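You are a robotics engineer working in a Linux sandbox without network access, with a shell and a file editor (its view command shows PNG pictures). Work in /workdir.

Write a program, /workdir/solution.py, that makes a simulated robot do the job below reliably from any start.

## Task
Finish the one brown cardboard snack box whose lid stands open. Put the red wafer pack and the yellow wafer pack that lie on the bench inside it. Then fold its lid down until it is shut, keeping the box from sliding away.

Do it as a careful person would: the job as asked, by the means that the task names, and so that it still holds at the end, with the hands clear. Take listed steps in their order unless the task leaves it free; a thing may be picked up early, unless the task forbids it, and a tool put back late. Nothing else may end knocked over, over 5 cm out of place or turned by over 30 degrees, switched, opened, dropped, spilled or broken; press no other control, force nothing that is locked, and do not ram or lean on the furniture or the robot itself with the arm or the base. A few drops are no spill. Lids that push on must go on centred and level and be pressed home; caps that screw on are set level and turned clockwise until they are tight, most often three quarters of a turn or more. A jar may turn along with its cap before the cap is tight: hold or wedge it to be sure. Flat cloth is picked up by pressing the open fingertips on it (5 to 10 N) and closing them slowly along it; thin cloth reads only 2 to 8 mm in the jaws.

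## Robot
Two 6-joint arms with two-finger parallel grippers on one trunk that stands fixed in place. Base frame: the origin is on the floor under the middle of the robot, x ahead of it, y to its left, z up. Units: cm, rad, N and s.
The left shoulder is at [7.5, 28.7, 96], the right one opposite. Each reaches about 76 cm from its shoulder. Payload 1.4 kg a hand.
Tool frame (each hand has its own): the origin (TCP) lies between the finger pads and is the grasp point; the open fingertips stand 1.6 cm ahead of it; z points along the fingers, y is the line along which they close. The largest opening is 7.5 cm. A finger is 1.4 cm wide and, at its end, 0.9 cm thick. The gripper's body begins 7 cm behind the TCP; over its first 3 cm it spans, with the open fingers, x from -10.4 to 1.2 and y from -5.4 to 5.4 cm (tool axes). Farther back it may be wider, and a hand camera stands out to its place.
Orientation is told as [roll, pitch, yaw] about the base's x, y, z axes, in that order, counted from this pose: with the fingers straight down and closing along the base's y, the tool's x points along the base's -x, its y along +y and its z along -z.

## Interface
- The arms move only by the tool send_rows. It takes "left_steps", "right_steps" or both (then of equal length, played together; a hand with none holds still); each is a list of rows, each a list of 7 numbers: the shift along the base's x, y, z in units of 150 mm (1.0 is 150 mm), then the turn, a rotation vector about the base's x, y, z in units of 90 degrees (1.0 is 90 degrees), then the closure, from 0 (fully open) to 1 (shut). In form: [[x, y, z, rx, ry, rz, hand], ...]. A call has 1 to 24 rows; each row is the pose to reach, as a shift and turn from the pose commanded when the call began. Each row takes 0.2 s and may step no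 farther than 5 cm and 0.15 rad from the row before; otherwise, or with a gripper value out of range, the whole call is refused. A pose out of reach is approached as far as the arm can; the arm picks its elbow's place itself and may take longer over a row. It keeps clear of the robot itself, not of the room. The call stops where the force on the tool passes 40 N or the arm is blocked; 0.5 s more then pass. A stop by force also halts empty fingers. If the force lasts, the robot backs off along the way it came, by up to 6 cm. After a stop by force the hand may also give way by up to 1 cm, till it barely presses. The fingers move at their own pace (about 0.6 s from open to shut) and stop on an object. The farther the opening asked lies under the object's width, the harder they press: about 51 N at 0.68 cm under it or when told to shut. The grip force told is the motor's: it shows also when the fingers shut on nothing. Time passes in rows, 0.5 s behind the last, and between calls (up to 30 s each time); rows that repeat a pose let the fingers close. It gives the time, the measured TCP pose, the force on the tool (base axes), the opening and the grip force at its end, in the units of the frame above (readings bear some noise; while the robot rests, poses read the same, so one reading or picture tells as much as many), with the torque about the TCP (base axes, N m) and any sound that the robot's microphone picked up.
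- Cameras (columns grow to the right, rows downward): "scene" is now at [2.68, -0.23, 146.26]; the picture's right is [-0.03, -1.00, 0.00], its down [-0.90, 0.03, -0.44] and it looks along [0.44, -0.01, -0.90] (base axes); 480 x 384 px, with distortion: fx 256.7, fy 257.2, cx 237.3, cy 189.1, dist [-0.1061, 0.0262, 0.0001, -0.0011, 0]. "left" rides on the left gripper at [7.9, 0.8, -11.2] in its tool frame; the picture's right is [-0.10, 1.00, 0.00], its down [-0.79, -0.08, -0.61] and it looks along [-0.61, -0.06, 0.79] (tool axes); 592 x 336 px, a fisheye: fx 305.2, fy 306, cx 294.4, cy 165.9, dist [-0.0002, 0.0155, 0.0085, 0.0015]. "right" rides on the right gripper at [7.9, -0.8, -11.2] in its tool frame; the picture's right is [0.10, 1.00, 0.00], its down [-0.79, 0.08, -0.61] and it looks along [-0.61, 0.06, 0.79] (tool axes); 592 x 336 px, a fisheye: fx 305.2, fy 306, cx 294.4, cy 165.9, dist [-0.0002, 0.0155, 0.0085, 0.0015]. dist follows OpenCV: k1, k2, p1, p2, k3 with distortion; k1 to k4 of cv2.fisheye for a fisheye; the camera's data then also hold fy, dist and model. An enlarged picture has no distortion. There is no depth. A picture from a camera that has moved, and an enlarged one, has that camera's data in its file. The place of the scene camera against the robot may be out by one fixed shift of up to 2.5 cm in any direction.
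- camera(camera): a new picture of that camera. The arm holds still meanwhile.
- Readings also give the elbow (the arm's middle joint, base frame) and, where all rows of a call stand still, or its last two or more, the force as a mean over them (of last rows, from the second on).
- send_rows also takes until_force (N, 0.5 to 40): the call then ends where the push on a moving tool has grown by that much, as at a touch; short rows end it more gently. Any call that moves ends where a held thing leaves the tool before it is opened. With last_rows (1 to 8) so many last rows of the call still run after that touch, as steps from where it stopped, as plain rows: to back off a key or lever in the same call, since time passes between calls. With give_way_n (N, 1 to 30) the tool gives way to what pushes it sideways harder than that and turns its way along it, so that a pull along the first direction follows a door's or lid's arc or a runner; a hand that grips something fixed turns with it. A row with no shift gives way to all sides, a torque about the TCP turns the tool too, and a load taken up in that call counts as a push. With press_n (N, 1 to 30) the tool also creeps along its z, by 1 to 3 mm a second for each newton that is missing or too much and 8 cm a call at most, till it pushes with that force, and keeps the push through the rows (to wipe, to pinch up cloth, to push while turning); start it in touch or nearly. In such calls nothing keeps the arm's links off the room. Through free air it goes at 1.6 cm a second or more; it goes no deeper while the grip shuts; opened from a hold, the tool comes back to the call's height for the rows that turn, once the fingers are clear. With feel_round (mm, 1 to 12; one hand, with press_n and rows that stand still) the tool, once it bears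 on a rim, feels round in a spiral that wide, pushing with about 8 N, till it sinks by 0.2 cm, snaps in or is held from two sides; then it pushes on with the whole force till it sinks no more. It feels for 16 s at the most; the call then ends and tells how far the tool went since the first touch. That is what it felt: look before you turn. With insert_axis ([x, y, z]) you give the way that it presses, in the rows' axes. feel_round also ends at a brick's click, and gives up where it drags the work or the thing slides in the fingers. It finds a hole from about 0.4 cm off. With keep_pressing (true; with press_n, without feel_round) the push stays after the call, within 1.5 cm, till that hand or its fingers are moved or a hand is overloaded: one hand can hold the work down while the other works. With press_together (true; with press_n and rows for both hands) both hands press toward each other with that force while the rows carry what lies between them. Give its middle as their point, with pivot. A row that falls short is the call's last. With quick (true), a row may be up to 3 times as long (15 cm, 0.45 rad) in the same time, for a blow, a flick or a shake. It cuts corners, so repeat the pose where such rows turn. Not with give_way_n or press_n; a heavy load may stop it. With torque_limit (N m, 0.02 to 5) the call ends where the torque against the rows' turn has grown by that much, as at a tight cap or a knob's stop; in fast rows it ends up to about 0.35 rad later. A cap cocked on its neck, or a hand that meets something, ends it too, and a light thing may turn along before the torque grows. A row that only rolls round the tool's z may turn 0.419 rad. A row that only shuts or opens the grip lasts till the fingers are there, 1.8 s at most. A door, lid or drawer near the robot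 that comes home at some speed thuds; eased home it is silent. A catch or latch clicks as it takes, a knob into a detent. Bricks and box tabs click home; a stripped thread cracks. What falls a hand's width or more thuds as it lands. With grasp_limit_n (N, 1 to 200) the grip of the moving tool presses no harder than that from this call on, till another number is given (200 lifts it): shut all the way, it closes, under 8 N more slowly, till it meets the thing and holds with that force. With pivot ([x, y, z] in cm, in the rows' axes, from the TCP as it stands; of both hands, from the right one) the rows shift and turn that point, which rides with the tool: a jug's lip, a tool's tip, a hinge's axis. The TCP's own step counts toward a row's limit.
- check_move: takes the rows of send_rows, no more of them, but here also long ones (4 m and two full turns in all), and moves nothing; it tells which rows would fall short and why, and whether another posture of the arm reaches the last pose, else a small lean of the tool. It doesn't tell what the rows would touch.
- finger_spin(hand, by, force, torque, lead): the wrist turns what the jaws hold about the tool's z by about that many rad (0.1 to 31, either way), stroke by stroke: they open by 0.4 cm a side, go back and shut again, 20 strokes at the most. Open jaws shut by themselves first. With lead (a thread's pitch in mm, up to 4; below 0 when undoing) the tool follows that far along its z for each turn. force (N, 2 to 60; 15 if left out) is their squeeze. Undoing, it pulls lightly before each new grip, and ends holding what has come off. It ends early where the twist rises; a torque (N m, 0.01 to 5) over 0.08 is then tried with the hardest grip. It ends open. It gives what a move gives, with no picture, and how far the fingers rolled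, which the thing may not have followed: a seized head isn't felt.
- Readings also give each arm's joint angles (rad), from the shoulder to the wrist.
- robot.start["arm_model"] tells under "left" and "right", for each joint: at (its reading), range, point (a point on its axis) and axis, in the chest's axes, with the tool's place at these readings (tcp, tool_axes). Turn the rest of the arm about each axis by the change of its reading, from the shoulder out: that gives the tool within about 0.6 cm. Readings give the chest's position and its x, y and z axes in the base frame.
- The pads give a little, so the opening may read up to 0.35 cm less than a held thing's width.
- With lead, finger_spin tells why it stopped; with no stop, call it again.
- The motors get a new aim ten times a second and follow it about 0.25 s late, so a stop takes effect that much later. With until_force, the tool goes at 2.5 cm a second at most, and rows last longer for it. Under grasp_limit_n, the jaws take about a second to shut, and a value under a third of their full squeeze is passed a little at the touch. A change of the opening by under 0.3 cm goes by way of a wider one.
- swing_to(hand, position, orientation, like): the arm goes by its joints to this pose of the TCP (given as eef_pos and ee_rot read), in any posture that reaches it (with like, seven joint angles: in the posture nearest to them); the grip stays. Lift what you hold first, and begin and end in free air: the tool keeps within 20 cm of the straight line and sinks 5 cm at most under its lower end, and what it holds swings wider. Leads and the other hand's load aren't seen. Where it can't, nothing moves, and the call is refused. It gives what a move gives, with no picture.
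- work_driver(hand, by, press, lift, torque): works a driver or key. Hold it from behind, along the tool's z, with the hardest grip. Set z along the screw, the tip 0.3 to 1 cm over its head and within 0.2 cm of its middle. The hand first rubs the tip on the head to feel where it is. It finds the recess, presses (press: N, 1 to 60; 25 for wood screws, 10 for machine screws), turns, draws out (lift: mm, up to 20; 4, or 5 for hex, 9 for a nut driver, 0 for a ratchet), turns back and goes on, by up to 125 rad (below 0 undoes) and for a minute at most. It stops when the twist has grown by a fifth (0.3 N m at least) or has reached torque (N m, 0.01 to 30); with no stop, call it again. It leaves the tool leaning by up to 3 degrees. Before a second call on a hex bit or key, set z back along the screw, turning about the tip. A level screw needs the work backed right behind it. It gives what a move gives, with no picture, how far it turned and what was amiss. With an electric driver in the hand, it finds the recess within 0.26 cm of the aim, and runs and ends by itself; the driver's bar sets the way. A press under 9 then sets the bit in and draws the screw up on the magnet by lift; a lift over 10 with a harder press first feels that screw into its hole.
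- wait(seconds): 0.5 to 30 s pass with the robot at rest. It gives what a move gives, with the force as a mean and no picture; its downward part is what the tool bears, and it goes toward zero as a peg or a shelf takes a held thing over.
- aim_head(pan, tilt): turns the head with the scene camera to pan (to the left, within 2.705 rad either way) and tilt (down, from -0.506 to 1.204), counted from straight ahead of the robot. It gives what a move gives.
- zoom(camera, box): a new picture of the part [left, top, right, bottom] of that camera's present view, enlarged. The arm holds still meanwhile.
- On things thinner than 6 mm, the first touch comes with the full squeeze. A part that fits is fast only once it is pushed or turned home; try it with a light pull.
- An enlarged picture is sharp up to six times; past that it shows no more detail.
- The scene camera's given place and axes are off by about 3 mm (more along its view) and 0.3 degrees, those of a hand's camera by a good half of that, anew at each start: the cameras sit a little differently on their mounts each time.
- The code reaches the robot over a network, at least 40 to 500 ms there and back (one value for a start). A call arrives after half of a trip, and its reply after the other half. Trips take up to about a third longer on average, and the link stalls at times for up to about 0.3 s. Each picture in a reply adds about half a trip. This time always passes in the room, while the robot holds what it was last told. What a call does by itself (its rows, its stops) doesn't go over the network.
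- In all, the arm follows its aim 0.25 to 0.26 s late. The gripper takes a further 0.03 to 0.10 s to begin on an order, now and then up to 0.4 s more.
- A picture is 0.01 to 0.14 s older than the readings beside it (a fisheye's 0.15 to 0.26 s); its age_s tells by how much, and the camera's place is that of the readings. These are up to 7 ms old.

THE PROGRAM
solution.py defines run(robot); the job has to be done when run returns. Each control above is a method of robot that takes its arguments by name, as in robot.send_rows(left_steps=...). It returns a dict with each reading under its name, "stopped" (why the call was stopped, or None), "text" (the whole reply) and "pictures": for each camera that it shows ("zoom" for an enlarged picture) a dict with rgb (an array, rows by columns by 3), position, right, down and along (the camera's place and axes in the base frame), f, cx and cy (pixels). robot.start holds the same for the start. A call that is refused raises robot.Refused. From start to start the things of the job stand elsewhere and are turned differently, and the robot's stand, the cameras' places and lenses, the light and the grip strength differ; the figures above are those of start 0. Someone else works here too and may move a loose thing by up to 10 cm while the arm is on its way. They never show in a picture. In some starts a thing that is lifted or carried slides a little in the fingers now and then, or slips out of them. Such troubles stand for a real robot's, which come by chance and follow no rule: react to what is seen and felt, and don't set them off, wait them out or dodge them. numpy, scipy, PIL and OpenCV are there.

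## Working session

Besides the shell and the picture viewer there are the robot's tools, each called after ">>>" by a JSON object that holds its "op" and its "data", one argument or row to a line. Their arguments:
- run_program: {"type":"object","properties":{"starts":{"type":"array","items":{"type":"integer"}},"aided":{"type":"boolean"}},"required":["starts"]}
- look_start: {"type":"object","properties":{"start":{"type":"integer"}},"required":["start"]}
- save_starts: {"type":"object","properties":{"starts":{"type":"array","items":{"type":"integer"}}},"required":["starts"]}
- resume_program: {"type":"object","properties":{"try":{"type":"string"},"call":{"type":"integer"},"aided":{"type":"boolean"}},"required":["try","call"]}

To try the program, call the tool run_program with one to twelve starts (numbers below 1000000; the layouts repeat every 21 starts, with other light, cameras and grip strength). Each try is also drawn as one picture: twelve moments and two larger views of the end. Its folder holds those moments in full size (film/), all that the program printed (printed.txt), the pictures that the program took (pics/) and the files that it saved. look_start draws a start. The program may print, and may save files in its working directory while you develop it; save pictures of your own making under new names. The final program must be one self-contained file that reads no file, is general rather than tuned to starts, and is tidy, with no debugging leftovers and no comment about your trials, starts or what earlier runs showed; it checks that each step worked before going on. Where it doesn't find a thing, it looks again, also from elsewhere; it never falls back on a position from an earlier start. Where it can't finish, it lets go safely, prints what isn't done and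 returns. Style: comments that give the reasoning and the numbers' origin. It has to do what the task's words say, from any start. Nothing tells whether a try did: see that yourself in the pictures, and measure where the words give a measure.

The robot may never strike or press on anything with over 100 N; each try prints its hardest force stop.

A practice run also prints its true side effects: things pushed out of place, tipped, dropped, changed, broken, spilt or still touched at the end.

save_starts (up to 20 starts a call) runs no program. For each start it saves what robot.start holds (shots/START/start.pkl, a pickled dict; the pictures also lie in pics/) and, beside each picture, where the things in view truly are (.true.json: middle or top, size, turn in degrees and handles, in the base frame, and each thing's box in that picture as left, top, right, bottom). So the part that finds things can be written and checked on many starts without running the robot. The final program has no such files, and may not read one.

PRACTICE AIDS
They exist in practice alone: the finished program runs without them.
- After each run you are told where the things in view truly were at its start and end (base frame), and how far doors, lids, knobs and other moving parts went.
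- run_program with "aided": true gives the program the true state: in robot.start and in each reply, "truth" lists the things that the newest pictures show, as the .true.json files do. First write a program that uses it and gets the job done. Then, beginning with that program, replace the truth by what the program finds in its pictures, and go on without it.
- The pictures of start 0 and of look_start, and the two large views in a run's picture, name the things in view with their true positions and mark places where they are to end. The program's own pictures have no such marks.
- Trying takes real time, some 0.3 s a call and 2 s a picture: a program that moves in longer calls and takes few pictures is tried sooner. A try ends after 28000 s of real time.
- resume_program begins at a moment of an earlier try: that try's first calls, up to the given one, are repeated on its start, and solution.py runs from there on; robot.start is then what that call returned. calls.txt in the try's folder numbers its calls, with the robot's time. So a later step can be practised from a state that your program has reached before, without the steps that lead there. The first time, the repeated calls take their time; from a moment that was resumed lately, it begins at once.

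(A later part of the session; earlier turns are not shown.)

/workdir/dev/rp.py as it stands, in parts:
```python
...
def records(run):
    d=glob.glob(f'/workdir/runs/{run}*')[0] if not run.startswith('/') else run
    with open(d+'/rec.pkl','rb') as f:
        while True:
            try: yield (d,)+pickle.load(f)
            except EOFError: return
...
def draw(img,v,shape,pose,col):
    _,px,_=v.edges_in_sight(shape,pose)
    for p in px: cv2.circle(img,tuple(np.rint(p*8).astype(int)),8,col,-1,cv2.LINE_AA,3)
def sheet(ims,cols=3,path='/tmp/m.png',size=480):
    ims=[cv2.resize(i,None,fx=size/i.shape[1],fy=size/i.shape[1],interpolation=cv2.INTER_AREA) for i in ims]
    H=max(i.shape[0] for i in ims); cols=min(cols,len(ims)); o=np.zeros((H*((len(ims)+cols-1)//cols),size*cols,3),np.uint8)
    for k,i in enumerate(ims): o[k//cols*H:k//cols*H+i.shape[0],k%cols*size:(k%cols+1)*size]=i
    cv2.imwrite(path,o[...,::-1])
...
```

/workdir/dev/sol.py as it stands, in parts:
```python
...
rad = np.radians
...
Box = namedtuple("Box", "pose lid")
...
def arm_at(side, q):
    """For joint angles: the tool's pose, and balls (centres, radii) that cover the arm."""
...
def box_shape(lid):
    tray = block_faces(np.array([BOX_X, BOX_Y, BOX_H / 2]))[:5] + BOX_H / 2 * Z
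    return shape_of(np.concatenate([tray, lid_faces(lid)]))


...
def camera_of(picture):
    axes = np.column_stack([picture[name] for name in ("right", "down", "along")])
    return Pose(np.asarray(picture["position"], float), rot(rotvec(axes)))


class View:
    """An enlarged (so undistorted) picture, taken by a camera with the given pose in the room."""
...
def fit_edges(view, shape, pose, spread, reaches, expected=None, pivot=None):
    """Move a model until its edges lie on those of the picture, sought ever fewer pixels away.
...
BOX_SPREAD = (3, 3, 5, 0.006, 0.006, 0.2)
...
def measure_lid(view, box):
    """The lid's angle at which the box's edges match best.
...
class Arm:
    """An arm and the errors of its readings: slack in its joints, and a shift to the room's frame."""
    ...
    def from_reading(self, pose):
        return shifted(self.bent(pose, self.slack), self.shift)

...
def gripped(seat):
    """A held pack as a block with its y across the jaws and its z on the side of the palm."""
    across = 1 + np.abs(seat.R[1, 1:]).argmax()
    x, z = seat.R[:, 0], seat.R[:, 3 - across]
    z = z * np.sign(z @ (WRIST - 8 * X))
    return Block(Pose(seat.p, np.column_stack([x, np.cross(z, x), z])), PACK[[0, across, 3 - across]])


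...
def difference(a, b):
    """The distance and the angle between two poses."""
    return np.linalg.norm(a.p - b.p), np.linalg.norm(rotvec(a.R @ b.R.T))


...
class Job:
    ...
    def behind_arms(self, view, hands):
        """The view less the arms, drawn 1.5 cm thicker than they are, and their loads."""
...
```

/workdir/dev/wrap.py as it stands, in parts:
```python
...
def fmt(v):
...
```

```bash
cd /workdir; cut -c1-200 runs/037_start21/log.txt | sed -n 14,135p
```

```text
   > visit_box right
     - travel right P([44.3 -3.9 96.6] z[ 0.18  0.11 -0.98] y-108) -> None err [0.23 0.09 0.92] 0.9 lead [0.  0.  0.4] w7.52 [0.4s]
     - fit_nearby v011 -> Fit(0.65 n349 P([49.4 -1.7 71.6] z[-0.07 -0.07  1.  ] y149))  [7.3s]
     - align right P([49.4 -1.7 71.6] z[-0.07 -0.07  1.  ] y149) P([46.7 -5.1 71.9] z[0. 0. 1.] y147) -> None shift [1.13 0.05 0.69] slack [5.69 0.76 2.37] [0.0s]
   - direct_plan red [1.33 0.27 0.33 0.  ] -> Plan(4.4 right G(0.0 P([ 55.7 -34.3  73.9] z[ 0.33  0.1  -0.94] y-163) roll 0 [0. 0. 5.]) None)  [16.5s]
   - relay_plan red [1.33 0.27 0.33 0.  ] 4.35 -> None  [1.1s]
   > fetch red right G(0.0 P([ 55.7 -34.3  73.9] z[ 0.33  0.1  -0.94] y-163) roll 0 [0. 0. 5.])
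     - travel right P([ 53.4 -35.   80.5] z[ 0.33  0.1  -0.94] y-163) -> None err [ 0.28 -0.12  1.28] 1.0 lead [0.  0.  0.4] w6.2 [1.6s]
     - find_pack v015 red -> Fit(1.04 n141 P([ 56.  -34.4  72.5] z[-0.    0.01  1.  ] y17))  [0.3s]
     - settle right P([ 54.8 -34.8  76.4] z[ 0.33  0.1  -0.94] y-163) -> None err [-0.04 -0.04  0.17] 0.2 lead [ 0.18  0.14 -0.26] w6.2 [0.0s]
        T pack [64.3, -38.8, 72.0] 21.0 0 box [47.5, -5.5, 71.1] 147.0 pack [45.5, 26.8, 72.0] -109.0 0 lid 117.4 
     - find_pack v018 red -> Fit(0.87 n74 P([ 64.  -38.6  72.9] z[-0.07 -0.02  1.  ] y21))  [12.3s]
   < fetch  -> False  [15.6s]
   - direct_plan red [1.33 0.27 0.33 0.  ] -> Plan(4.7 right G(0.8 P([ 63.7 -38.7  74.3] z[ 0.35  0.05 -0.94] y-157) roll -5 [-0.89 -0.12  4.92]) None)  [12.1s]
   - relay_plan red [1.33 0.27 0.33 0.  ] 4.74 -> None  [1.0s]
   > fetch red right G(0.8 P([ 63.7 -38.7  74.3] z[ 0.35  0.05 -0.94] y-157) roll -5 [-0.89 -0.12  4.92])
     - travel right P([ 61.3 -39.   80.9] z[ 0.35  0.05 -0.94] y-157) -> None err [0.   0.26 0.68] 0.4 lead [0.  0.  0.4] w6.2 [0.2s]
     - find_pack v022 red -> Fit(1.09 n141 P([ 63.9 -39.1  72.9] z[0.02 0.03 1.  ] y21))  [0.2s]
     - settle right P([ 62.6 -39.3  77. ] z[ 0.35  0.04 -0.94] y-157) -> None err [-0.05  0.02 -0.1 ] 0.2 lead [-0.25 -0.27 -0.59] w6.2 [0.1s]
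     - find_pack v026 red -> Fit(1.08 n141 P([ 64.2 -39.1  72.8] z[0.01 0.02 1.  ] y21))  [0.3s]
     ! settle the right hand is held up on its way
   ! fetch the right hand is held up on its way
 ! stow the right hand is held up on its way
 > survey 
   - fit_nearby v029 -> Fit(0.72 n365 P([46.7 -5.1 71.9] z[-0.  0.  1.] y147))  [1.1s]
   - measure_box Box(P([46.7 -5.1 71.9] z[0. 0. 1.] y147) lid 117.4) -> Box(P([46.7 -5.1 71.9] z[0. 0. 1.] y147) lid 117.4)  [3.2s]
   - travel right P([ 22.1 -44.5 101.2] z[-0.09  0.05 -0.99] y178) 4.00 -> None err [ 0.26 -0.    0.3 ] 0.3 lead [0.  0.  0.4] w6.22 [0.3s]
   - fit_nearby v031 -> Fit(0.72 n365 P([46.7 -5.1 71.9] z[-0.  0.  1.] y147))  [1.1s]
   - measure_box Box(P([46.7 -5.1 71.9] z[0. 0. 1.] y147) lid 117.4) -> Box(P([46.7 -5.1 71.9] z[0. 0. 1.] y147) lid 117.4)  [2.2s]
   > find_packs 
     - find_pack v033 red -> Fit(1.02 n177 P([ 63.7 -38.6  72.9] z[0.   0.01 1.  ] y21))  [0.8s]
     - find_pack v034 yellow -> Fit(0.95 n177 P([44.6 27.2 72.9] z[-0.01  0.01  1.  ] y-109))  [0.5s]
     surface 96 [ 45.75 -54.    71.93] [77.   27.25 71.93]
 > stow red
   - costs_of_sides red -> [1.33 0.27 0.33 0.  ]  [6.3s]
   - direct_plan red [1.33 0.27 0.33 0.  ] -> Plan(4.6 right G(0.7 P([ 63.5 -38.7  74.2] z[ 0.35  0.05 -0.94] y-157) roll -5 [-0.89 -0.12  4.92]) None)  [10.9s]
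   - relay_plan red [1.33 0.27 0.33 0.  ] 4.64 -> None  [0.6s]
   > visit_box right
     - travel right P([44.3 -3.9 96.6] z[ 0.18  0.11 -0.98] y-108) -> None err [-0.32  0.12  0.66] 0.7 lead [0.  0.  0.4] w7.47 [0.6s]
     - fit_nearby v036 -> Fit(0.65 n318 P([46.7 -5.1 71.9] z[-0. -0.  1.] y147))  [5.9s]
     - align right P([46.7 -5.1 71.9] z[-0. -0.  1.] y147) P([46.7 -5.1 71.9] z[0. 0. 1.] y147) -> None shift [1.22 0.04 0.69] slack [5.76 0.75 2.34] [0.0s]
   - direct_plan red [1.33 0.27 0.33 0.  ] -> Plan(4.6 right G(0.7 P([ 63.5 -38.7  74.2] z[ 0.35  0.05 -0.94] y-157) roll -5 [-0.89 -0.12  4.92]) None)  [9.0s]
   - relay_plan red [1.33 0.27 0.33 0.  ] 4.57 -> None  [0.7s]
   > fetch red right G(0.7 P([ 63.5 -38.7  74.2] z[ 0.35  0.05 -0.94] y-157) roll -5 [-0.89 -0.12  4.92])
     - travel right P([ 61.  -39.   80.8] z[ 0.35  0.05 -0.94] y-157) -> None err [ 0.07 -0.09  0.8 ] 0.6 lead [0.  0.  0.4] w6.18 [0.3s]
     - find_pack v040 red -> Fit(1.04 n141 P([ 64.  -38.9  72.7] z[-0.02  0.    1.  ] y21))  [0.2s]
     - settle right P([ 62.7 -39.1  76.9] z[ 0.35  0.05 -0.94] y-157) -> None err [ 0.01 -0.01  0.08] 0.2 lead [-0.24  0.11 -0.48] w6.18 [0.0s]
     - find_pack v044 red -> Fit(1.08 n141 P([ 64.4 -38.8  72.8] z[0.01 0.02 1.  ] y21))  [0.1s]
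     - settle right P([ 64.1 -38.8  74.1] z[ 0.35  0.05 -0.94] y-157) -> None err [ 0.09 -0.17 -0.09] 0.2 lead [-0.57  0.64 -1.46] w6.2 [0.0s]
     - find_pack v049 red -> Fit(1.05 n141 P([ 65.7 -38.8  72.7] z[0.01 0.01 1.  ] y21))  [0.5s]
   < fetch  -> False  [2.0s]
   - direct_plan red [1.33 0.27 0.33 0.  ] -> Plan(4.7 right G(1.1 P([ 66.7 -38.3  74.1] z[ 0.47  0.1  -0.88] y-156) roll -5 [-1.2  -0.25  4.85]) None)  [7.7s]
   - relay_plan red [1.33 0.27 0.33 0.  ] 4.70 -> None  [0.6s]
   > fetch red right G(1.1 P([ 66.7 -38.3  74.1] z[ 0.47  0.1  -0.88] y-156) roll -5 [-1.2  -0.25  4.85])
     - travel right P([ 63.5 -39.   80.2] z[ 0.47  0.1  -0.88] y-156) -> None err [-0.43  0.26 -0.47] 1.5 lead [0.  0.  0.4] w6.21 [0.1s]
     - find_pack v053 red -> Fit(1.07 n141 P([ 64.1 -39.   72.9] z[0.   0.02 1.  ] y21))  [1.0s]
   < fetch  -> False  [2.1s]
   - direct_plan red [1.33 0.27 0.33 0.  ] -> Plan(4.7 right G(0.8 P([ 63.8 -39.1  74.3] z[ 0.35  0.05 -0.94] y-157) roll -5 [-0.89 -0.11  4.92]) None)  [8.1s]
   - relay_plan red [1.33 0.27 0.33 0.  ] 4.73 -> None  [0.6s]
   > fetch red right G(0.8 P([ 63.8 -39.1  74.3] z[ 0.35  0.05 -0.94] y-157) roll -5 [-0.89 -0.11  4.92])
     - travel right P([ 61.3 -39.4  80.9] z[ 0.35  0.05 -0.94] y-157) -> None err [-0.08  0.05  0.79] 0.6 lead [0.  0.  0.4] w6.21 [0.1s]
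     - find_pack v057 red -> Fit(1.08 n141 P([ 64.  -38.8  72.8] z[0.02 0.02 1.  ] y21))  [0.1s]
     - settle right P([ 62.7 -38.9  77. ] z[ 0.35  0.05 -0.94] y-157) -> None err [ 0.05 -0.03  0.08] 0.3 lead [-0.28  0.12 -0.79] w6.21 [0.0s]
     - find_pack v061 red -> Fit(1.08 n141 P([ 64.3 -38.8  72.7] z[0.01 0.01 1.  ] y21))  [0.2s]
     - settle right P([ 64.  -38.8  74.1] z[ 0.35  0.05 -0.94] y-157) -> None err [ 0.14 -0.12 -0.06] 0.3 lead [-0.9   0.35 -1.75] w6.18 [0.0s]
     - find_pack v065 red -> Fit(1.06 n141 P([ 65.5 -38.9  72.7] z[0.01 0.01 1.  ] y21))  [0.7s]
   < fetch  -> False  [2.5s]
   - direct_plan red [1.33 0.27 0.33 0.  ] -> Plan(4.6 right G(1.1 P([ 66.6 -38.4  74.1] z[ 0.47  0.1  -0.88] y-156) roll -5 [-1.2  -0.25  4.85]) None)  [7.8s]
   - relay_plan red [1.33 0.27 0.33 0.  ] 4.64 -> None  [0.5s]
   > fetch red right G(1.1 P([ 66.6 -38.4  74.1] z[ 0.47  0.1  -0.88] y-156) roll -5 [-1.2  -0.25  4.85])
     - travel right P([ 63.3 -39.1  80.2] z[ 0.47  0.1  -0.88] y-156) -> None err [-0.28  0.2  -0.4 ] 1.2 lead [0.  0.  0.4] w6.19 [0.2s]
     - find_pack v069 red -> Fit(1.07 n141 P([ 64.  -39.   72.9] z[0.   0.02 1.  ] y21))  [0.7s]
     - settle right P([ 63.7 -38.9  76.9] z[ 0.47  0.1  -0.88] y-156) -> None err [-0.11 -0.07  0.09] 0.2 lead [-0.09  0.05 -0.6 ] w6.19 [0.0s]
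     - find_pack v072 red -> Fit(1.06 n141 P([ 64.1 -38.9  72.8] z[0.   0.01 1.  ] y21))  [0.2s]
     - settle right P([ 65.1 -38.4  74.1] z[ 0.47  0.1  -0.88] y-156) -> None err [-0.03 -0.01 -0.06] 0.2 lead [-0.39  0.32 -0.59] w6.19 [0.0s]
     - find_pack v076 red -> Fit(1.06 n141 P([ 64.2 -38.7  72.8] z[0.   0.01 1.  ] y21))  [0.2s]
     - settle right P([ 65.2 -38.2  74.1] z[ 0.47  0.1  -0.88] y-156) -> None err [-0.    0.08  0.08] 0.2 lead [-0.23  0.24 -0.52] w6.19 [0.0s]
     - work_jaws right -> None 3.98 [0.0s]
        T pack [62.6, -38.6, 75.1] 21.0 2 box [47.5, -5.5, 71.1] 147.0 pack [45.5, 26.8, 72.0] -109.0 0 lid 117.4 
     - find_held v081 red P([ 1.8 -0.   0.6] z[-0.47 -0.08 -0.88] y180) -> Fit(1.05 n111 P([ 1.6 -0.   0.7] z[-0.47 -0.08 -0.88] y-180))  [0.1s]
     - sight_load right v081 -> None P([ 1.6 -0.   0.7] z[-0.47 -0.08 -0.88] y-180) w3.98 [0.1s]
   < fetch  -> True  [2.8s]
   > put_in_box right [1.33 0.27 0.33 0.  ]
     carry: highest 16.9 length 50 least x 46
     SCENARIO {'slip': 0.63, 'nth': 1} pack at [49.49 -4.5  87.45]
        T pack [49.9, -6.5, 73.1] 15.0 90 box [47.8, -5.5, 71.1] 146.0 pack [45.5, 26.8, 72.0] -109.0 0 lid 119.3 
     - work_jaws right 5.48 -> None 5.5 [0.0s]
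     - work_jaws right -> None 0.0 [0.0s]
     ! travel test slip
   ! put_in_box test slip
 ! stow test slip
 > survey 
   - fit_nearby v085 -> Fit(0.58 n287 P([47. -5. 72.] z[-0.01 -0.02  1.  ] y146))  [0.5s]
   - measure_box Box(P([46.7 -5.1 71.9] z[0. 0. 1.] y147) lid 117.4) -> Box(P([47.  -5.  71.9] z[0. 0. 1.] y146) lid 117.4)  [1.7s]
   - travel right P([ 22.2 -44.5 101.2] z[-0.09  0.05 -0.99] y178) 4.00 -> None err [ 0.03 -0.04  0.23] 0.3 lead [0.  0.  0.4] w0.0 [1.8s]
   - fit_nearby v087 -> Fit(0.58 n366 P([47. -5. 72.] z[-0.01 -0.02  1.  ] y147))  [0.8s]
   - measure_box Box(P([47.  -5.  71.9] z[0. 0. 1.] y146) lid 117.4) -> Box(P([47.  -5.  71.9] z[0. 0. 1.] y147) lid 117.4)  [2.0s]
   > find_packs 
     - find_pack v089 red -> Fit(0.93 n133 P([49.2 -6.2 73.9] z[ 0.26 -0.96 -0.01] y15))  [3.8s]
     - find_pack v090 yellow -> Fit(0.96 n177 P([44.8 27.4 72.4] z[0.01 0.03 1.  ] y70))  [0.5s]
     surface 165 [ 45.75 -54.    71.93] [77.   28.5  71.93]
 > stow red
   > look_for left red
     > visit_box left red
       - travel left P([45.1 -0.8 96.2] z[ 0.17 -0.37 -0.91] y114) -> None err [-0.05  0.12  0.79] 0.4 lead [0.  0.  0.4] w7.49 [0.2s]
       - fit_nearby v092 -> Fit(0.61 n416 P([49.1 -6.9 71.6] z[-0.05  0.02  1.  ] y145))  [7.1s]
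       - align left P([49.1 -6.9 71.6] z[-0.05  0.02  1.  ] y145) P([47.  -5.  71.9] z[0. 0. 1.] y147) -> None shift [0.21 0.79 0.84] slack [ 2.65 -0.37  2.25] [0.0s]
       - find_pack v092 red -> Fit(0.88 n177 P([49.1 -5.8 74.5] z[-0.26  0.97 -0.04] y-165))  [8.4s]
     < visit_box  -> Fit(0.88 n177 P([49.1 -5.8 74.5] z[-0.26  0.97 -0.04] y-165))  [16.8s]
   < look_for  -> True  [16.8s]
 > survey 
   - fit_nearby v094 -> Fit(0.58 n319 P([47. -5. 72.] z[-0.01 -0.02  1.  ] y147))  [0.7s]
   - measure_box Box(P([47.  -5.  71.9] z[0. 0. 1.] y147) lid 117.4) -> Box(P([47.  -5.  71.9] z[0. 0. 1.] y147) lid 117.4)  [1.9s]
   - travel left P([ 22.4  45.9 101. ] z[-0.03 -0.03 -1.  ] y-178) 4.00 -> None err [0.21 0.   0.5 ] 0.3 lead [0.  0.  0.4] w7.49 [0.1s]
   - fit_nearby v096 -> Fit(0.58 n366 P([47.  -5.  71.9] z[-0.01 -0.02  1.  ] y147))  [0.6s]
   - measure_box Box(P([47.  -5.  71.9] z[0. 0. 1.] y147) lid 117.4) -> Box(P([47.  -5.  71.9] z[0. 0. 1.] y147) lid 117.4)  [1.5s]
   > find_packs 
     - find_pack v098 yellow -> Fit(0.96 n177 P([44.8 27.4 72.4] z[0.01 0.03 1.  ] y70))  [0.3s]
     surface 165 [ 45.75 -54.    71.93] [77.   28.5  71.93]
 > stow yellow
   - costs_of_sides yellow -> [0. 0. 0. 0.]  [0.0s]
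   - direct_plan yellow [0. 0. 0. 0.] -> Plan(9.3 left G(0.0 P([44.8 27.3 73.4] z[ 0.06  0.16 -0.98] y-110) roll 0 [0. 0. 5.]) None)  [47.8s]
```

```bash
cd /workdir; cut -c1-200 runs/037_start21/log.txt | sed -n 136,200p;  python3 - <<'E'
from PIL import Image
import glob
d='runs/037_start21'
print(sorted(glob.glob(d+'/pics/*png'))[95:125])
a=[Image.open(f'{d}/v{n:03d}.png').convert('RGB') for n in (33,44,49,76,96)]
W=420
im=Image.new('RGB',(W*3,W*2))
for i,x in enumerate(a):
    x.thumbnail((W,W)); im.paste(x,((i%3)*W,(i//3)*W))
im.save('/tmp/m.png')
E
```

```text
   - relay_plan yellow [0. 0. 0. 0.] 9.31 -> None  [1.4s]
   > fetch yellow left G(0.0 P([44.8 27.3 73.4] z[ 0.06  0.16 -0.98] y-110) roll 0 [0. 0. 5.])
     - travel left P([44.3 26.2 80.3] z[ 0.06  0.16 -0.98] y-110) -> None err [0.38 0.11 1.02] 0.8 lead [0.  0.  0.4] w6.22 [0.1s]
     - find_pack v101 yellow -> Fit(1.05 n141 P([44.7 27.2 72.8] z[ 0.   -0.02  1.  ] y-109))  [1.7s]
     - settle left P([44.4 26.6 76.8] z[ 0.06  0.16 -0.98] y-109) -> None err [ 0.03 -0.07  0.15] 0.4 lead [-0.26  0.08 -0.41] w6.22 [0.0s]
     - find_pack v104 yellow -> Fit(1.03 n141 P([44.7 27.5 72.8] z[-0.01 -0.02  1.  ] y-109))  [0.3s]
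     - settle left P([44.7 27.3 73.8] z[ 0.06  0.16 -0.98] y-109) -> None err [-0.09 -0.09 -0.07] 0.1 lead [-0.3   0.24 -0.51] w6.22 [0.0s]
     - find_pack v107 yellow -> Fit(0.98 n141 P([44.7 27.4 72.8] z[0.03 0.04 1.  ] y-109))  [0.2s]
     - settle left P([44.6 27.3 73.8] z[ 0.06  0.16 -0.98] y-109) -> None err [-0.02 -0.05 -0.13] 0.1 lead [-0.3   0.24 -0.51] w6.22 [0.0s]
     - work_jaws left -> None 3.9 [0.0s]
        T pack [49.9, -6.5, 73.1] 15.0 90 box [47.8, -5.5, 71.1] 146.0 pack [44.7, 26.9, 75.8] -109.0 2 lid 119.3 
     - find_held v111 yellow P([-0.   0.   0.9] z[-0.2  -0.   -0.98] y-0) -> Fit(1.05 n102 P([-0.1  0.   0.9] z[-0.15 -0.01 -0.99] y-0))  [0.1s]
     - sight_load left v111 -> None P([-0.1  0.   0.9] z[-0.15 -0.01 -0.99] y-0) w3.9 [0.2s]
   < fetch  -> True  [4.2s]
   > put_in_box left [0. 0. 0. 0.]
     carry: highest 11.5 length 33 least x 44
     - travel left P([46.4 -4.3 84. ] z[ 0.24 -0.35 -0.91] y169) -> None err [0.02 0.14 0.74] 0.6 lead [0.  0.  0.4] w3.9 [1.1s]
        T pack [49.9, -6.5, 73.1] 15.0 90 box [47.8, -5.5, 71.1] 146.0 pack [47.5, -4.7, 82.9] 166.0 19 lid 119.3 
     - find_held v114 yellow P([-0.1  0.   0.9] z[-0.15 -0.01 -0.99] y-0) -> Fit(0.89 n104 P([0.2 0.1 1.5] z[-0.46 -0.02 -0.89] y-1))  [5.9s]
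     - sight_load left v114 -> None P([0.2 0.1 1.5] z[-0.46 -0.02 -0.89] y-1) w3.9 [6.0s]
     ! watch_box the box is not where it was
   ! put_in_box the box is not where it was
 ! stow the box is not where it was
 > survey 
   - fit_nearby v116 -> Fit(0.59 n240 P([47.  -5.1 72. ] z[-0.01 -0.02  1.  ] y146))  [0.5s]
   - measure_box Box(P([47.  -5.  71.9] z[0. 0. 1.] y147) lid 117.4) -> Box(P([47.  -5.1 71.9] z[0. 0. 1.] y146) lid 117.4)  [1.6s]
   carry: highest 11.2 length 33 least x 45
   - travel left P([44.6 27.3 78.8] z[ 0.06  0.16 -0.98] y-109) 4.00 -> None err [-0.06 -0.28  0.1 ] 0.6 lead [0.  0.  0.4] w3.9 [1.0s]
      T pack [49.9, -6.5, 73.1] 15.0 90 box [47.8, -5.5, 71.1] 146.0 pack [45.4, 26.6, 77.2] -109.0 1 lid 119.3 
   - fit_nearby v119 -> Fit(0.58 n366 P([47.  -5.  71.9] z[-0.01 -0.02  1.  ] y147))  [0.8s]
   - measure_box Box(P([47.  -5.1 71.9] z[0. 0. 1.] y146) lid 117.4) -> Box(P([47.  -5.  71.9] z[0. 0. 1.] y147) lid 117.4)  [2.3s]
   > find_packs 
 > stow yellow
   - costs_of_sides yellow -> [0. 0. 0. 0.]  [0.0s]
   > put_in_box left [0. 0. 0. 0.]
     carry: highest 11.4 length 31 least x 44
     - travel left P([44.4 -2.2 84.1] z[-0.36 -0.49 -0.8 ] y56) -> None err [0.29 0.26 0.58] 0.6 lead [0.  0.  0.4] w3.9 [0.9s]
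        T pack [49.9, -6.5, 73.1] 15.0 90 box [47.8, -5.5, 71.1] 146.0 pack [45.3, -2.6, 83.0] 56.0 27 lid 119.3 
     - find_held v124 yellow P([0.2 0.1 1.5] z[-0.46 -0.02 -0.89] y-1) -> Fit(1.03 n101 P([-0.1  0.   0.7] z[-0.14  0.   -0.99] y0))  [1.7s]
     - sight_load left v124 -> None P([-0.1  0.   0.7] z[-0.14  0.   -0.99] y0) w3.9 [1.7s]
     - fit_nearby v124 -> Fit(0.56 n192 P([46.9 -5.  72.1] z[ 0.01 -0.    1.  ] y146))  [0.9s]
     - align left P([46.9 -5.  72.1] z[ 0.01 -0.    1.  ] y146) P([47.  -5.  71.9] z[0. 0. 1.] y147) -> None shift [-0.11  0.88  0.64] slack [ 1.84 -0.28  2.74] [0.0s]
     carry: highest 12.5 length 21 least x 44
     - travel left P([46.5 -4.4 83.9] z[ 0.23 -0.33 -0.91] y169) -> None err [-0.02  0.41 -0.54] 1.3 lead [0.  0.  0.4] w3.9 [0.6s]
        T pack [49.9, -6.5, 73.1] 15.0 90 box [47.8, -5.5, 71.1] 146.0 pack [47.6, -4.3, 81.6] 165.0 15 lid 119.3 
     - find_held v128 yellow P([-0.1  0.   0.7] z[-0.14  0.   -0.99] y0) -> Fit(0.88 n104 P([0.5 0.1 1.5] z[-0.56 -0.05 -0.83] y-1))  [5.8s]
     - sight_load left v128 -> None P([0.5 0.1 1.5] z[-0.56 -0.05 -0.83] y-1) w3.9 [5.8s]
        T pack [49.9, -6.5, 73.1] 15.0 90 box [47.8, -5.5, 71.1] 146.0 pack [47.6, -4.3, 81.6] 165.0 16 lid 119.3 
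     ! watch_box the box is not where it was
   ! put_in_box the box is not where it was
 ! stow the box is not where it was
 > survey 
   - fit_nearby v130 -> Fit(0.59 n239 P([47.  -5.1 72. ] z[-0.01 -0.01  1.  ] y146))  [0.5s]
   - measure_box Box(P([47.  -5.  71.9] z[0. 0. 1.] y147) lid 117.4) -> Box(P([47.  -5.1 71.9] z[0. 0. 1.] y146) lid 117.4)  [1.5s]
   carry: highest 13.4 length 36 least x 44
   - travel left P([44.6 27.3 78.8] z[ 0.06  0.16 -0.98] y-109) 4.00 -> None err [-0.24 -0.26 -0.07] 1.1 lead [0.  0.  0.4] w3.9 [2.1s]
      T pack [49.9, -6.5, 73.1] 15.0 90 box [47.8, -5.5, 71.1] 146.0 pack [45.1, 26.5, 77.2] -111.0 2 lid 119.3 
   - fit_nearby v133 -> Fit(0.58 n366 P([47.  -5.  71.9] z[-0.01 -0.02  1.  ] y147))  [0.6s]
   - measure_box Box(P([47.  -5.1 71.9] z[0. 0. 1.] y146) lid 117.4) -> Box(P([47.  -5.  71.9] z[0. 0. 1.] y147) lid 117.4)  [1.8s]
   > find_packs 
 > stow yellow
   - costs_of_sides yellow -> [0. 0. 0. 0.]  [0.0s]
   > put_in_box left [0. 0. 0. 0.]
   < put_in_box  -> False  [0.7s]
   > put_on_bench left
['runs/037_start21/pics/228_zoom.png', 'runs/037_start21/pics/231_zoom.png', 'runs/037_start21/pics/232_zoom.png', 'runs/037_start21/pics/233_zoom.png', 'runs/037_start21/pics/236_zoom.png', 'runs/037_start21/pics/238_zoom.png', 'runs/037_start21/pics/241_zoom.png', 'runs/037_start21/pics/242_zoom.png', 'runs/037_start21/pics/243_zoom.png', 'runs/037_start21/pics/246_zoom.png', 'runs/037_start21/pics/247_zoom.png']
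```

View /tmp/m.png

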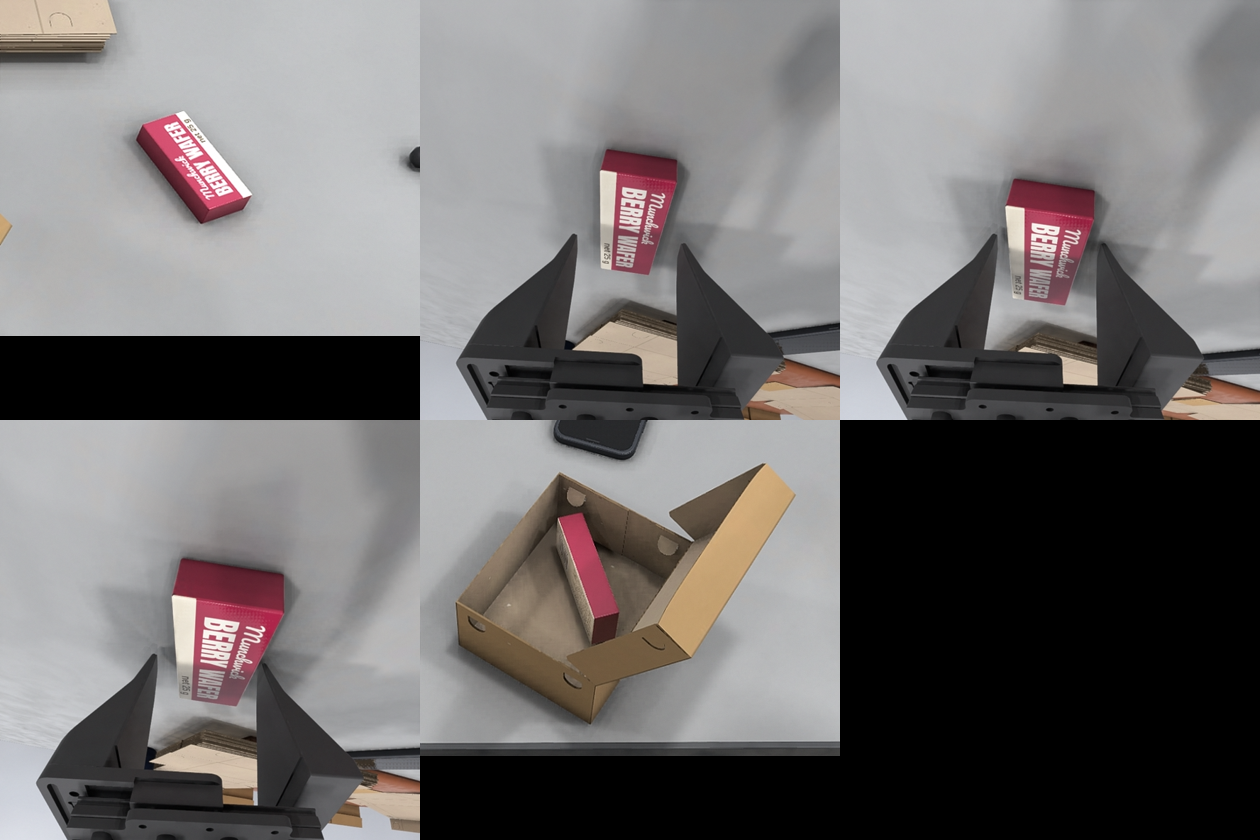

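```bash
cd /workdir; sed -n 1,45p runs/037_start21/moves.txt | cut -c1-230; ls runs/037_start21/pics | head -100 | tr '\n' ' '; ls runs/037_start21/film
```

```text
1 left 13 [-0.18  2.48 -0.04  0.01 -0.    0.    0.  ] [22.69 45.85 99.99] [-0.64 -0.03  0.    1.77  1.4   1.58 -0.64] [-0.64 -0.03  1.77  1.4   1.58 -0.64] [-1.4, -2.5, -2.8] []
9 right 21 [ 1.32  2.96 -0.22 -0.   -0.14  0.79  0.  ] [44.56 -3.8  97.5 ] [ 0.66  0.78  0.    0.76  1.38  1.59 -0.59] [ 0.66  0.78  0.76  1.38  1.59 -0.6 ] [-0.6, -1.3, 0.0] []
12 right 18 [ 0.69 -2.09 -1.08  0.17 -0.09 -0.55  0.17] [ 54.97 -35.41  81.64] [-0.12  0.74  0.    1.5   0.48  1.42 -0.45] [-0.12  0.74  1.5   0.48  1.42 -0.45] [-0.1, -0.1, 1.9] []
15 right 5 [ 0.09  0.01 -0.27  0.    0.   -0.    0.17] [ 55.85 -35.27  77.07] [-0.12  0.86  0.    1.47  0.39  1.42 -0.44] [-0.12  0.86  1.47  0.39  1.42 -0.44] [-5.8, -0.3, 1.0] []
16 right 2 [ 0.01  0.01 -0.04  0.   -0.   -0.    0.17] [ 56.03 -35.13  76.41] [-0.12  0.88  0.    1.46  0.38  1.42 -0.44] [-0.12  0.88  1.46  0.38  1.42 -0.44] [-4.2, 0.5, 0.3] []
18 right 4 [-0.09 -0.03  0.25 -0.   -0.   -0.    0.17] [ 55.08 -35.28  79.32] [-0.12  0.79  0.    1.49  0.44  1.42 -0.44] [-0.12  0.79  1.49  0.44  1.42 -0.44] [4.6, -0.6, -0.6] []
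19 right 9 [ 0.51 -0.27  0.09 -0.06 -0.02  0.04  0.17] [ 62.59 -39.1   81.45] [-0.15  1.07  0.    0.89  0.73  1.46 -0.56] [-0.15  1.07  0.88  0.73  1.46 -0.56] [-10.4, 2.2, -0.3] []
22 right 5 [ 0.09 -0.02 -0.26  0.   -0.   -0.    0.17] [ 64.15 -39.4   77.96] [-0.15  1.21  0.    0.76  0.71  1.46 -0.56] [-0.15  1.21  0.76  0.71  1.46 -0.56] [-9.0, 3.5, 0.5] []
23 right 2 [-0.01 -0.01 -0.05 -0.    0.   -0.    0.17] [ 63.96 -39.51  77.18] [-0.15  1.22  0.    0.78  0.7   1.46 -0.56] [-0.16  1.22  0.78  0.7   1.46 -0.56] [1.5, 0.1, 0.5] []
24 right 2 [-0.   -0.01 -0.01 -0.    0.   -0.    0.17] [ 63.85 -39.61  76.84] [-0.16  1.22  0.    0.79  0.69  1.46 -0.56] [-0.16  1.22  0.78  0.69  1.46 -0.56] [-1.2, 0.5, 1.7] []
26 right 4 [ 0.09  0.01 -0.19  0.   -0.    0.    0.17] [ 66.92 -39.94  76.88] [-0.15  1.34  0.    0.56  0.72  1.46 -0.56] [-0.15  1.34  0.56  0.71  1.46 -0.56] [-14.2, 2.0, 6.0] []
27 right 7 [-0.15 -0.01  0.5   0.   -0.01  0.    0.17] [ 62.77 -39.45  80.49] [-0.16  1.12  0.    0.82  0.76  1.46 -0.56] [-0.16  1.12  0.82  0.76  1.46 -0.56] [16.5, -2.3, -1.1] []
29 right 17 [-2.65 -0.41  1.29  0.03  0.29 -0.27  0.17] [ 23.27 -45.99 100.3 ] [-0.64 -0.01  0.    1.74  1.41  1.57 -0.64] [-0.64 -0.01  1.74  1.41  1.57 -0.64] [3.1, -1.6, 2.4] []
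34 right 22 [ 1.47  2.91 -0.26 -0.   -0.21  0.81  0.  ] [44.79 -2.19 96.82] [ 0.68  0.69  0.    0.94  1.2   1.58 -0.62] [ 0.68  0.69  0.94  1.2   1.58 -0.62] [-5.2, -3.8, -2.0] []
37 right 16 [ 1.14 -2.47 -1.03  0.11 -0.06 -0.53  0.17] [ 62.33 -39.44  81.53] [-0.16  1.06  0.    0.92  0.71  1.46 -0.57] [-0.16  1.06  0.92  0.72  1.46 -0.57] [-8.0, 1.5, 0.5] []
40 right 5 [ 0.11 -0.01 -0.26  0.   -0.   -0.    0.17] [ 64.16 -39.56  77.62] [-0.15  1.22  0.    0.76  0.71  1.46 -0.57] [-0.15  1.22  0.76  0.71  1.46 -0.57] [-9.5, 0.8, -0.5] []
41 right 2 [-0.01  0.01 -0.04  0.    0.   -0.    0.17] [ 64.07 -39.44  77.19] [-0.15  1.22  0.    0.76  0.7   1.46 -0.56] [-0.15  1.22  0.76  0.71  1.46 -0.56] [-2.9, 0.0, 0.7] []
42 right 2 [-0.01  0.   -0.02  0.    0.   -0.    0.17] [ 63.98 -39.44  76.92] [-0.15  1.23  0.    0.77  0.7   1.46 -0.56] [-0.15  1.23  0.77  0.7   1.46 -0.56] [1.4, -0.8, 0.6] []
44 right 4 [ 0.09  0.02 -0.19  0.   -0.    0.    0.17] [ 66.8  -39.63  76.59] [-0.15  1.34  0.    0.57  0.71  1.46 -0.55] [-0.15  1.34  0.56  0.71  1.46 -0.55] [-15.0, 0.5, 5.2] []
45 right 3 [-0.05  0.02 -0.08  0.01  0.02  0.    0.17] [ 65.04 -39.35  73.88] [-0.15  1.38  0.    0.58  0.74  1.46 -0.55] [-0.15  1.38  0.57  0.75  1.46 -0.55] [2.1, -1.6, 4.7] []
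46 right 2 [ 0.02  0.01  0.01  0.   -0.    0.    0.17] [ 65.06 -39.27  73.9 ] [-0.15  1.38  0.    0.58  0.74  1.46 -0.55] [-0.15  1.38  0.58  0.75  1.46 -0.55] [-16.2, 0.2, 2.7] []
47 right 2 [ 0.01  0.01  0.01  0.   -0.    0.    0.17] [ 65.42 -39.3   73.96] [-0.15  1.4   0.    0.53  0.76  1.46 -0.55] [-0.15  1.4   0.53  0.76  1.46 -0.55] [4.4, -2.0, 2.7] []
49 right 6 [-0.16 -0.02  0.44 -0.    0.   -0.    0.17] [ 61.84 -38.84  78.16] [-0.15  1.15  0.    0.86  0.75  1.45 -0.55] [-0.15  1.15  0.86  0.75  1.45 -0.55] [13.2, -2.4, -1.4] []
50 right 5 [ 0.15 -0.04  0.11  0.02 -0.1   0.01  0.17] [ 64.2  -39.12  79.9 ] [-0.17  1.07  0.    0.99  0.54  1.39 -0.56] [-0.17  1.07  0.98  0.55  1.39 -0.56] [8.2, -0.7, -1.8] []
53 right 2 [ 0.    0.    0.   -0.   -0.    0.    0.17] [ 64.19 -39.14  79.91] [-0.17  1.07  0.    0.99  0.54  1.39 -0.56] [-0.17  1.07  0.98  0.55  1.39 -0.56] [8.8, -1.4, -1.4] []
54 right 5 [-0.13 -0.02  0.02 -0.03  0.08 -0.01  0.17] [ 62.5  -39.7   81.59] [-0.16  1.06  0.    0.91  0.72  1.45 -0.56] [-0.16  1.06  0.9   0.72  1.45 -0.56] [-7.3, 1.2, -0.9] []
57 right 5 [ 0.09  0.03 -0.26  0.   -0.    0.    0.17] [ 64.18 -39.41  78.  ] [-0.15  1.2   0.    0.78  0.7   1.46 -0.56] [-0.15  1.2   0.78  0.7   1.46 -0.56] [-10.5, 1.7, 0.9] []
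58 right 2 [-0.01  0.01 -0.06  0.    0.01 -0.    0.17] [ 64.01 -39.33  77.34] [-0.15  1.21  0.    0.78  0.69  1.46 -0.56] [-0.15  1.21  0.78  0.69  1.46 -0.56] [-4.1, 0.4, 1.0] []
59 right 2 [-0.01  0.   -0.02 -0.    0.   -0.    0.17] [ 63.98 -39.32  76.99] [-0.15  1.22  0.    0.78  0.69  1.46 -0.56] [-0.15  1.22  0.79  0.69  1.46 -0.56] [-1.2, 0.2, 0.3] []
61 right 4 [ 0.09  0.01 -0.19  0.   -0.    0.    0.17] [ 65.64 -39.27  75.09] [-0.15  1.34  0.    0.63  0.7   1.46 -0.56] [-0.15  1.34  0.63  0.7   1.46 -0.56] [-15.5, 1.5, 4.3] []
62 right 2 [-0.02  0.01 -0.05  0.    0.01 -0.    0.17] [ 65.83 -39.32  74.55] [-0.15  1.39  0.    0.55  0.74  1.46 -0.55] [-0.15  1.39  0.54  0.75  1.46 -0.55] [-14.1, 1.2, 4.8] []
63 right 2 [-0.02  0.01 -0.01  0.    0.01  0.    0.17] [ 65.42 -39.24  73.95] [-0.14  1.4   0.    0.54  0.76  1.47 -0.55] [-0.15  1.4   0.53  0.76  1.47 -0.55] [9.3, -2.2, 3.8] []
65 right 6 [-0.16 -0.02  0.44 -0.    0.   -0.    0.17] [ 61.89 -39.03  78.48] [-0.15  1.14  0.    0.86  0.75  1.46 -0.56] [-0.15  1.14  0.86  0.75  1.47 -0.55] [9.7, -2.7, -0.6] []
66 right 5 [ 0.17 -0.02  0.13  0.03 -0.11  0.01  0.17] [ 64.19 -39.28  79.98] [-0.17  1.06  0.    0.99  0.54  1.39 -0.56] [-0.17  1.07  0.99  0.54  1.39 -0.56] [7.8, -0.6, -1.3] []
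69 right 4 [ 0.03  0.02 -0.22  0.   -0.   -0.    0.17] [ 64.93 -39.28  78.41] [-0.17  1.09  0.    1.01  0.46  1.39 -0.56] [-0.17  1.09  1.01  0.46  1.39 -0.56] [-6.1, 1.8, 2.1] []
70 right 2 [-0.01  0.   -0.07  0.    0.   -0.    0.17] [ 64.72 -39.3   77.23] [-0.17  1.11  0.    1.02  0.44  1.39 -0.56] [-0.17  1.11  1.02  0.44  1.39 -0.56] [0.2, 0.2, 0.0] []
72 right 4 [ 0.1   0.03 -0.19  0.   -0.    0.    0.17] [ 66.4  -39.05  74.41] [-0.16  1.25  0.    0.87  0.44  1.39 -0.55] [-0.16  1.25  0.88  0.44  1.39 -0.54] [-9.2, 1.0, 1.0] []
73 right 2 [-0.01  0.01 -0.   -0.    0.    0.    0.17] [ 66.46 -38.85  74.29] [-0.16  1.25  0.    0.87  0.44  1.39 -0.54] [-0.16  1.25  0.88  0.44  1.39 -0.54] [5.9, -2.4, 1.6] []
74 right 2 [-0.01  0.    0.   -0.    0.    0.    0.17] [ 66.22 -38.78  74.27] [-0.16  1.25  0.    0.87  0.45  1.39 -0.55] [-0.16  1.25  0.87  0.45  1.39 -0.54] [-1.3, 0.5, 0.6] []
76 right 2 [ 0.01  0.02  0.    0.   -0.    0.    0.17] [ 66.19 -38.43  74.26] [-0.15  1.25  0.    0.88  0.46  1.39 -0.54] [-0.15  1.25  0.88  0.45  1.39 -0.54] [-6.6, 0.3, 1.4] []
77 right 2 [ 0.01 -0.01  0.   -0.   -0.   -0.    0.17] [ 66.39 -38.45  74.42] [-0.15  1.25  0.    0.85  0.47  1.39 -0.54] [-0.15  1.25  0.86  0.47  1.39 -0.54] [-8.7, 2.3, 1.7] []
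78 right 6 [0. 0. 0. 0. 0. 0. 1.] [ 66.49 -38.41  74.37] [-0.15  1.26  0.    0.85  0.47  1.39 -0.54] [-0.15  1.26  0.85  0.47  1.39 -0.54] [6.2, -1.2, 0.9] []
79 right 7 [-0.08 -0.02  0.32 -0.    0.   -0.    1.  ] [ 64.61 -38.39  77.54] [-0.15  1.13  0.    0.97  0.5   1.39 -0.55] [-0.15  1.13  0.97  0.5   1.39 -0.54] [7.2, -0.7, -1.3] []
81 right 22 [-0.88  2.36  0.68  0.12  0.17 -0.14  1.  ] [51.74 -3.22 88.15] [0.5  0.93 0.   0.86 0.99 1.57 0.34] [0.5  0.93 0.86 0.99 1.57 0.34] [6.1, 2.6, 0.2] []
82 right 6 [0.   0.   0.   0.   0.   0.   0.27] [51.74 -3.26 88.14] [0.5  0.93 0.   0.87 0.99 1.57 0.34] [0.5  0.93 0.87 0.98 1.57 0.34] [2.8, 1.0, -0.6] []
000_left.json 000_left.png 000_right.json 000_right.png 000_scene.json 000_scene.png 003_scene.json 003_scene.png 004_zoom.json 004_zoom.png 005_zoom.json 005_zoom.png 006_zoom.json 006_zoom.png 008_zoom.json 008_zoom.png 009_zoom.json 009_zoom.png 012_zoom.json 012_zoom.png 013_zoom.json 013_zoom.png 016_zoom.json 016_zoom.png 017_zoom.json 017_zoom.png 020_zoom.json 020_zoom.png 025_zoom.json 025_zoom.png 026_zoom.json 026_zoom.png 031_zoom.json 031_zoom.png 034_zoom.json 034_zoom.png 037_zoom.json 037_zoom.png 038_zoom.json 038_zoom.png 039_zoom.json 039_zoom.png 040_zoom.json 040_zoom.png 043_zoom.json 043_zoom.png 044_zoom.json 044_zoom.png 047_zoom.json 047_zoom.png 048_zoom.json 048_zoom.png 052_zoom.json 052_zoom.png 058_zoom.json 058_zoom.png 062_zoom.json 062_zoom.png 063_zoom.json 063_zoom.png 067_zoom.json 067_zoom.png 068_zoom.json 068_zoom.png 072_zoom.json 072_zoom.png 076_zoom.json 076_zoom.png 080_zoom.json 080_zoom.png 081_zoom.json 081_zoom.png 085_zoom.json 085_zoom.png 089_zoom.json 089_zoom.png 095_zoom.json 095_zoom.png 100_zoom.json 100_zoom.png 102_zoom.json 102_zoom.png 103_zoom.json 103_zoom.png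 104_zoom.json 104_zoom.png 105_zoom.json 105_zoom.png 108_zoom.json 108_zoom.png 109_zoom.json 109_zoom.png 110_zoom.json 110_zoom.png 113_zoom.json 113_zoom.png 114_zoom.json 114_zoom.png 115_zoom.json 115_zoom.png 00_0s.png
01_38s.png
02_104s.png
03_151s.png
04_194s.png
05_234s.png
06_279s.png
07_370s.png
08_439s.png
09_546s.png
10_650s.png
11_739s.png
```

```bash
cd /workdir; cat > dev/t41.py <<'E'
import glob,re,numpy as np
rows=[]
for f in sorted(glob.glob('runs/0[23]*/moves.txt')):
    last={}
    for l in open(f):
        v=re.findall(r'\[([^\]]*)\]',l); w=l.split()
        try: step,p,q=[np.array(v[k].split(),float) for k in (0,1,3)]
        except: continue
        side,n=w[1],int(w[2])
        if side in last and np.linalg.norm(step[:3])*15<4 and np.abs(step[3:6]).max()<0.03 and not v[5].strip():
            d=p-last[side]-15*step[:3]; rows.append((q[2],q[1],np.linalg.norm(d),d[0],d[2],np.linalg.norm(step[:3])*15,f,w[0]))
        last[side]=p
E=np.array([r[:6] for r in rows])
for lo,hi in zip([0,.5,.55,.6,.65,.7,.75,.8,.9,1.1],[.5,.55,.6,.65,.7,.75,.8,.9,1.1,3]):
    m=(E[:,0]>=lo)&(E[:,0]<hi)
    if m.any(): print(lo,hi,m.sum(),np.round(np.percentile(E[m,2],[50,90,99,100]),2),'share>1.3:',np.round((E[m,2]>1.3).mean(),3))
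for r in sorted(rows,key=lambda r:-r[2])[:25]: print(np.round(r[:6],2),r[6][5:-10],r[7])
E
python3 dev/t41.py
```

```text
0 0.5 28 [0.57 1.8  2.66 2.78] share>1.3: 0.214
0.5 0.55 7 [0.47 0.65 0.74 0.75] share>1.3: 0.0
0.55 0.6 30 [0.25 1.24 3.27 3.4 ] share>1.3: 0.1
0.6 0.65 47 [0.22 0.53 1.4  1.74] share>1.3: 0.021
0.65 0.7 77 [0.2  0.62 1.31 1.46] share>1.3: 0.013
0.7 0.75 85 [0.2  0.4  1.02 1.07] share>1.3: 0.0
0.75 0.8 97 [0.21 0.57 1.3  1.7 ] share>1.3: 0.01
0.8 0.9 246 [0.2  0.5  0.92 1.13] share>1.3: 0.0
0.9 1.1 537 [0.21 0.62 1.65 2.14] share>1.3: 0.03
1.1 3 1553 [0.17 0.47 1.31 2.24] share>1.3: 0.01
[0.56 1.34 3.4  1.72 2.89 3.16] 037_start21 26
[0.56 1.34 2.96 1.47 2.52 3.17] 037_start21 44
[ 0.31  1.45  2.78 -1.36 -2.34  0.  ] 021_start25 84
[ 0.44  1.36  2.35 -0.56 -2.25  0.81] 024_start39 41
[ 1.46  1.06  2.24 -1.25 -1.86  3.05] 036_start30 29
[ 1.01  1.05  2.14 -0.45 -2.08  0.7 ] 035_start56 80
[ 0.96  1.02  1.88 -0.33 -1.84  0.76] 028_start145 101
[ 1.19  1.01  1.86 -0.49 -1.79  0.82] 034_start56 122
[ 0.28  1.48  1.84 -0.87 -1.56  0.21] 021_start25 88
[ 0.57  1.38  1.82 -1.01 -1.51  1.45] 037_start21 45
[ 0.44  1.37  1.79 -0.31 -1.75  0.92] 024_start39 44
[1.01 1.09 1.78 0.29 1.73 3.34] 037_start21 69
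[0.61 1.25 1.74 0.37 1.67 0.99] 036_start30 56
[ 1.12  0.95  1.73 -0.37 -1.67  0.54] 024_start35 76
[1.   1.21 1.71 0.8  1.39 1.64] 034_start45 84
[ 1.18  0.97  1.71 -0.36 -1.66  3.75] 026_start53 159
[0.94 1.11 1.7  0.6  1.57 3.76] 029_start152 28
[ 0.78  1.1   1.7  -0.43 -1.64  0.92] 029_start153 36
[ 1.03  0.99  1.68 -0.37 -1.64  0.65] 028_start140 108
[ 1.17  1.02  1.66 -0.23 -1.64  0.82] 034_start56 259
[ 1.18  1.01  1.63 -0.14 -1.62  0.82] 034_start56 100
[0.97 1.17 1.59 0.19 1.54 3.4 ] 033_start182 47
[ 1.31  0.91  1.58 -0.83 -1.24  3.96] 024_start39 91
[ 1.88  0.69  1.58 -1.1  -1.    3.22] 031_start56 73
[ 1.19  1.01  1.54 -0.18 -1.52  0.86] 034_start56 214
```

```bash
cd /workdir/dev; export OMP_NUM_THREADS=1 OPENBLAS_NUM_THREADS=1; cat > t42.py <<'E'
from rp import *
import json,os
d='/workdir/runs/037_start21'
recs={n:(name,meta,cam,a,r) for _,name,n,meta,cam,free,a,r,T in records('037_start21')}
box=recs[101][3][1]
pics=sorted(glob.glob(d+'/pics/*zoom.png'))
def match(n):
    v=cv2.imread(f'{d}/v{n:03d}.png')
    for i,p in enumerate(pics):
        w=cv2.imread(p)
        if w.shape==v.shape and np.abs(w.astype(int)-v).mean()<0.01: return i
ims=[]
moves={int(l.split()[0]):l for l in open(d+'/moves.txt')}
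import re
for n in (114,124,128):
    p=pics[match(n)+1]; meta=json.load(open(p[:-3]+'json')); rgb=cv2.imread(p)[...,::-1].copy(); 
    if n==114: print(meta.keys())
    meta=dict(meta,rgb=rgb); meta.setdefault('f',meta.get('fx'))
    v=View(meta,camera_of(meta))
    q=np.array(re.findall(r'\[([^\]]*)\]',moves[n-2])[3].split(),float)
    a=Arm('left'); a.shift=np.array([0.21,0.79,0.84]); a.slack=rad([0,0,0,2.65,-0.37,2.25]); a.pose=a.from_reading(arm_at('left',q)[0]); a.width=3.9
    a.held=gripped(recs[n][4].pose) if recs[n][0]=='find_held' else gripped(recs[111][4].pose)
    v=Job.behind_arms(None,v,[a])
    fit=fit_edges(v,box_shape(box.lid),box.pose,(1,1,0.05,*BOX_SPREAD[3:]),(6,4,2,2)); print(n,fmt(fit),difference(fit.pose,box.pose),np.degrees(measure_lid(v,Box(fit.pose,box.lid))))
    img=rgb.copy(); img[~v.free]//=2; draw(img,v,box_shape(box.lid),fit.pose,(0,255,0)); ims.append(img)
sheet(ims,3,size=480)
E
python3 t42.py
```

```text
dict_keys(['position', 'right', 'down', 'along', 'f', 'cx', 'cy', 'age_s'])
114 Fit(0.40 n236 P([47.  -5.  71.9] z[-0. -0.  1.] y147)) (np.float64(0.009821672658356989), np.float64(0.003789839027048521)) 119.0
124 Fit(0.43 n273 P([47.  -5.1 71.9] z[-0.  0.  1.] y146)) (np.float64(0.02625510613565369), np.float64(0.002015994920974227)) 119.5
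128 Fit(0.42 n239 P([47.  -5.  71.9] z[-0. -0.  1.] y147)) (np.float64(0.007826218082597909), np.float64(0.0034785527435983233)) 119.0
```

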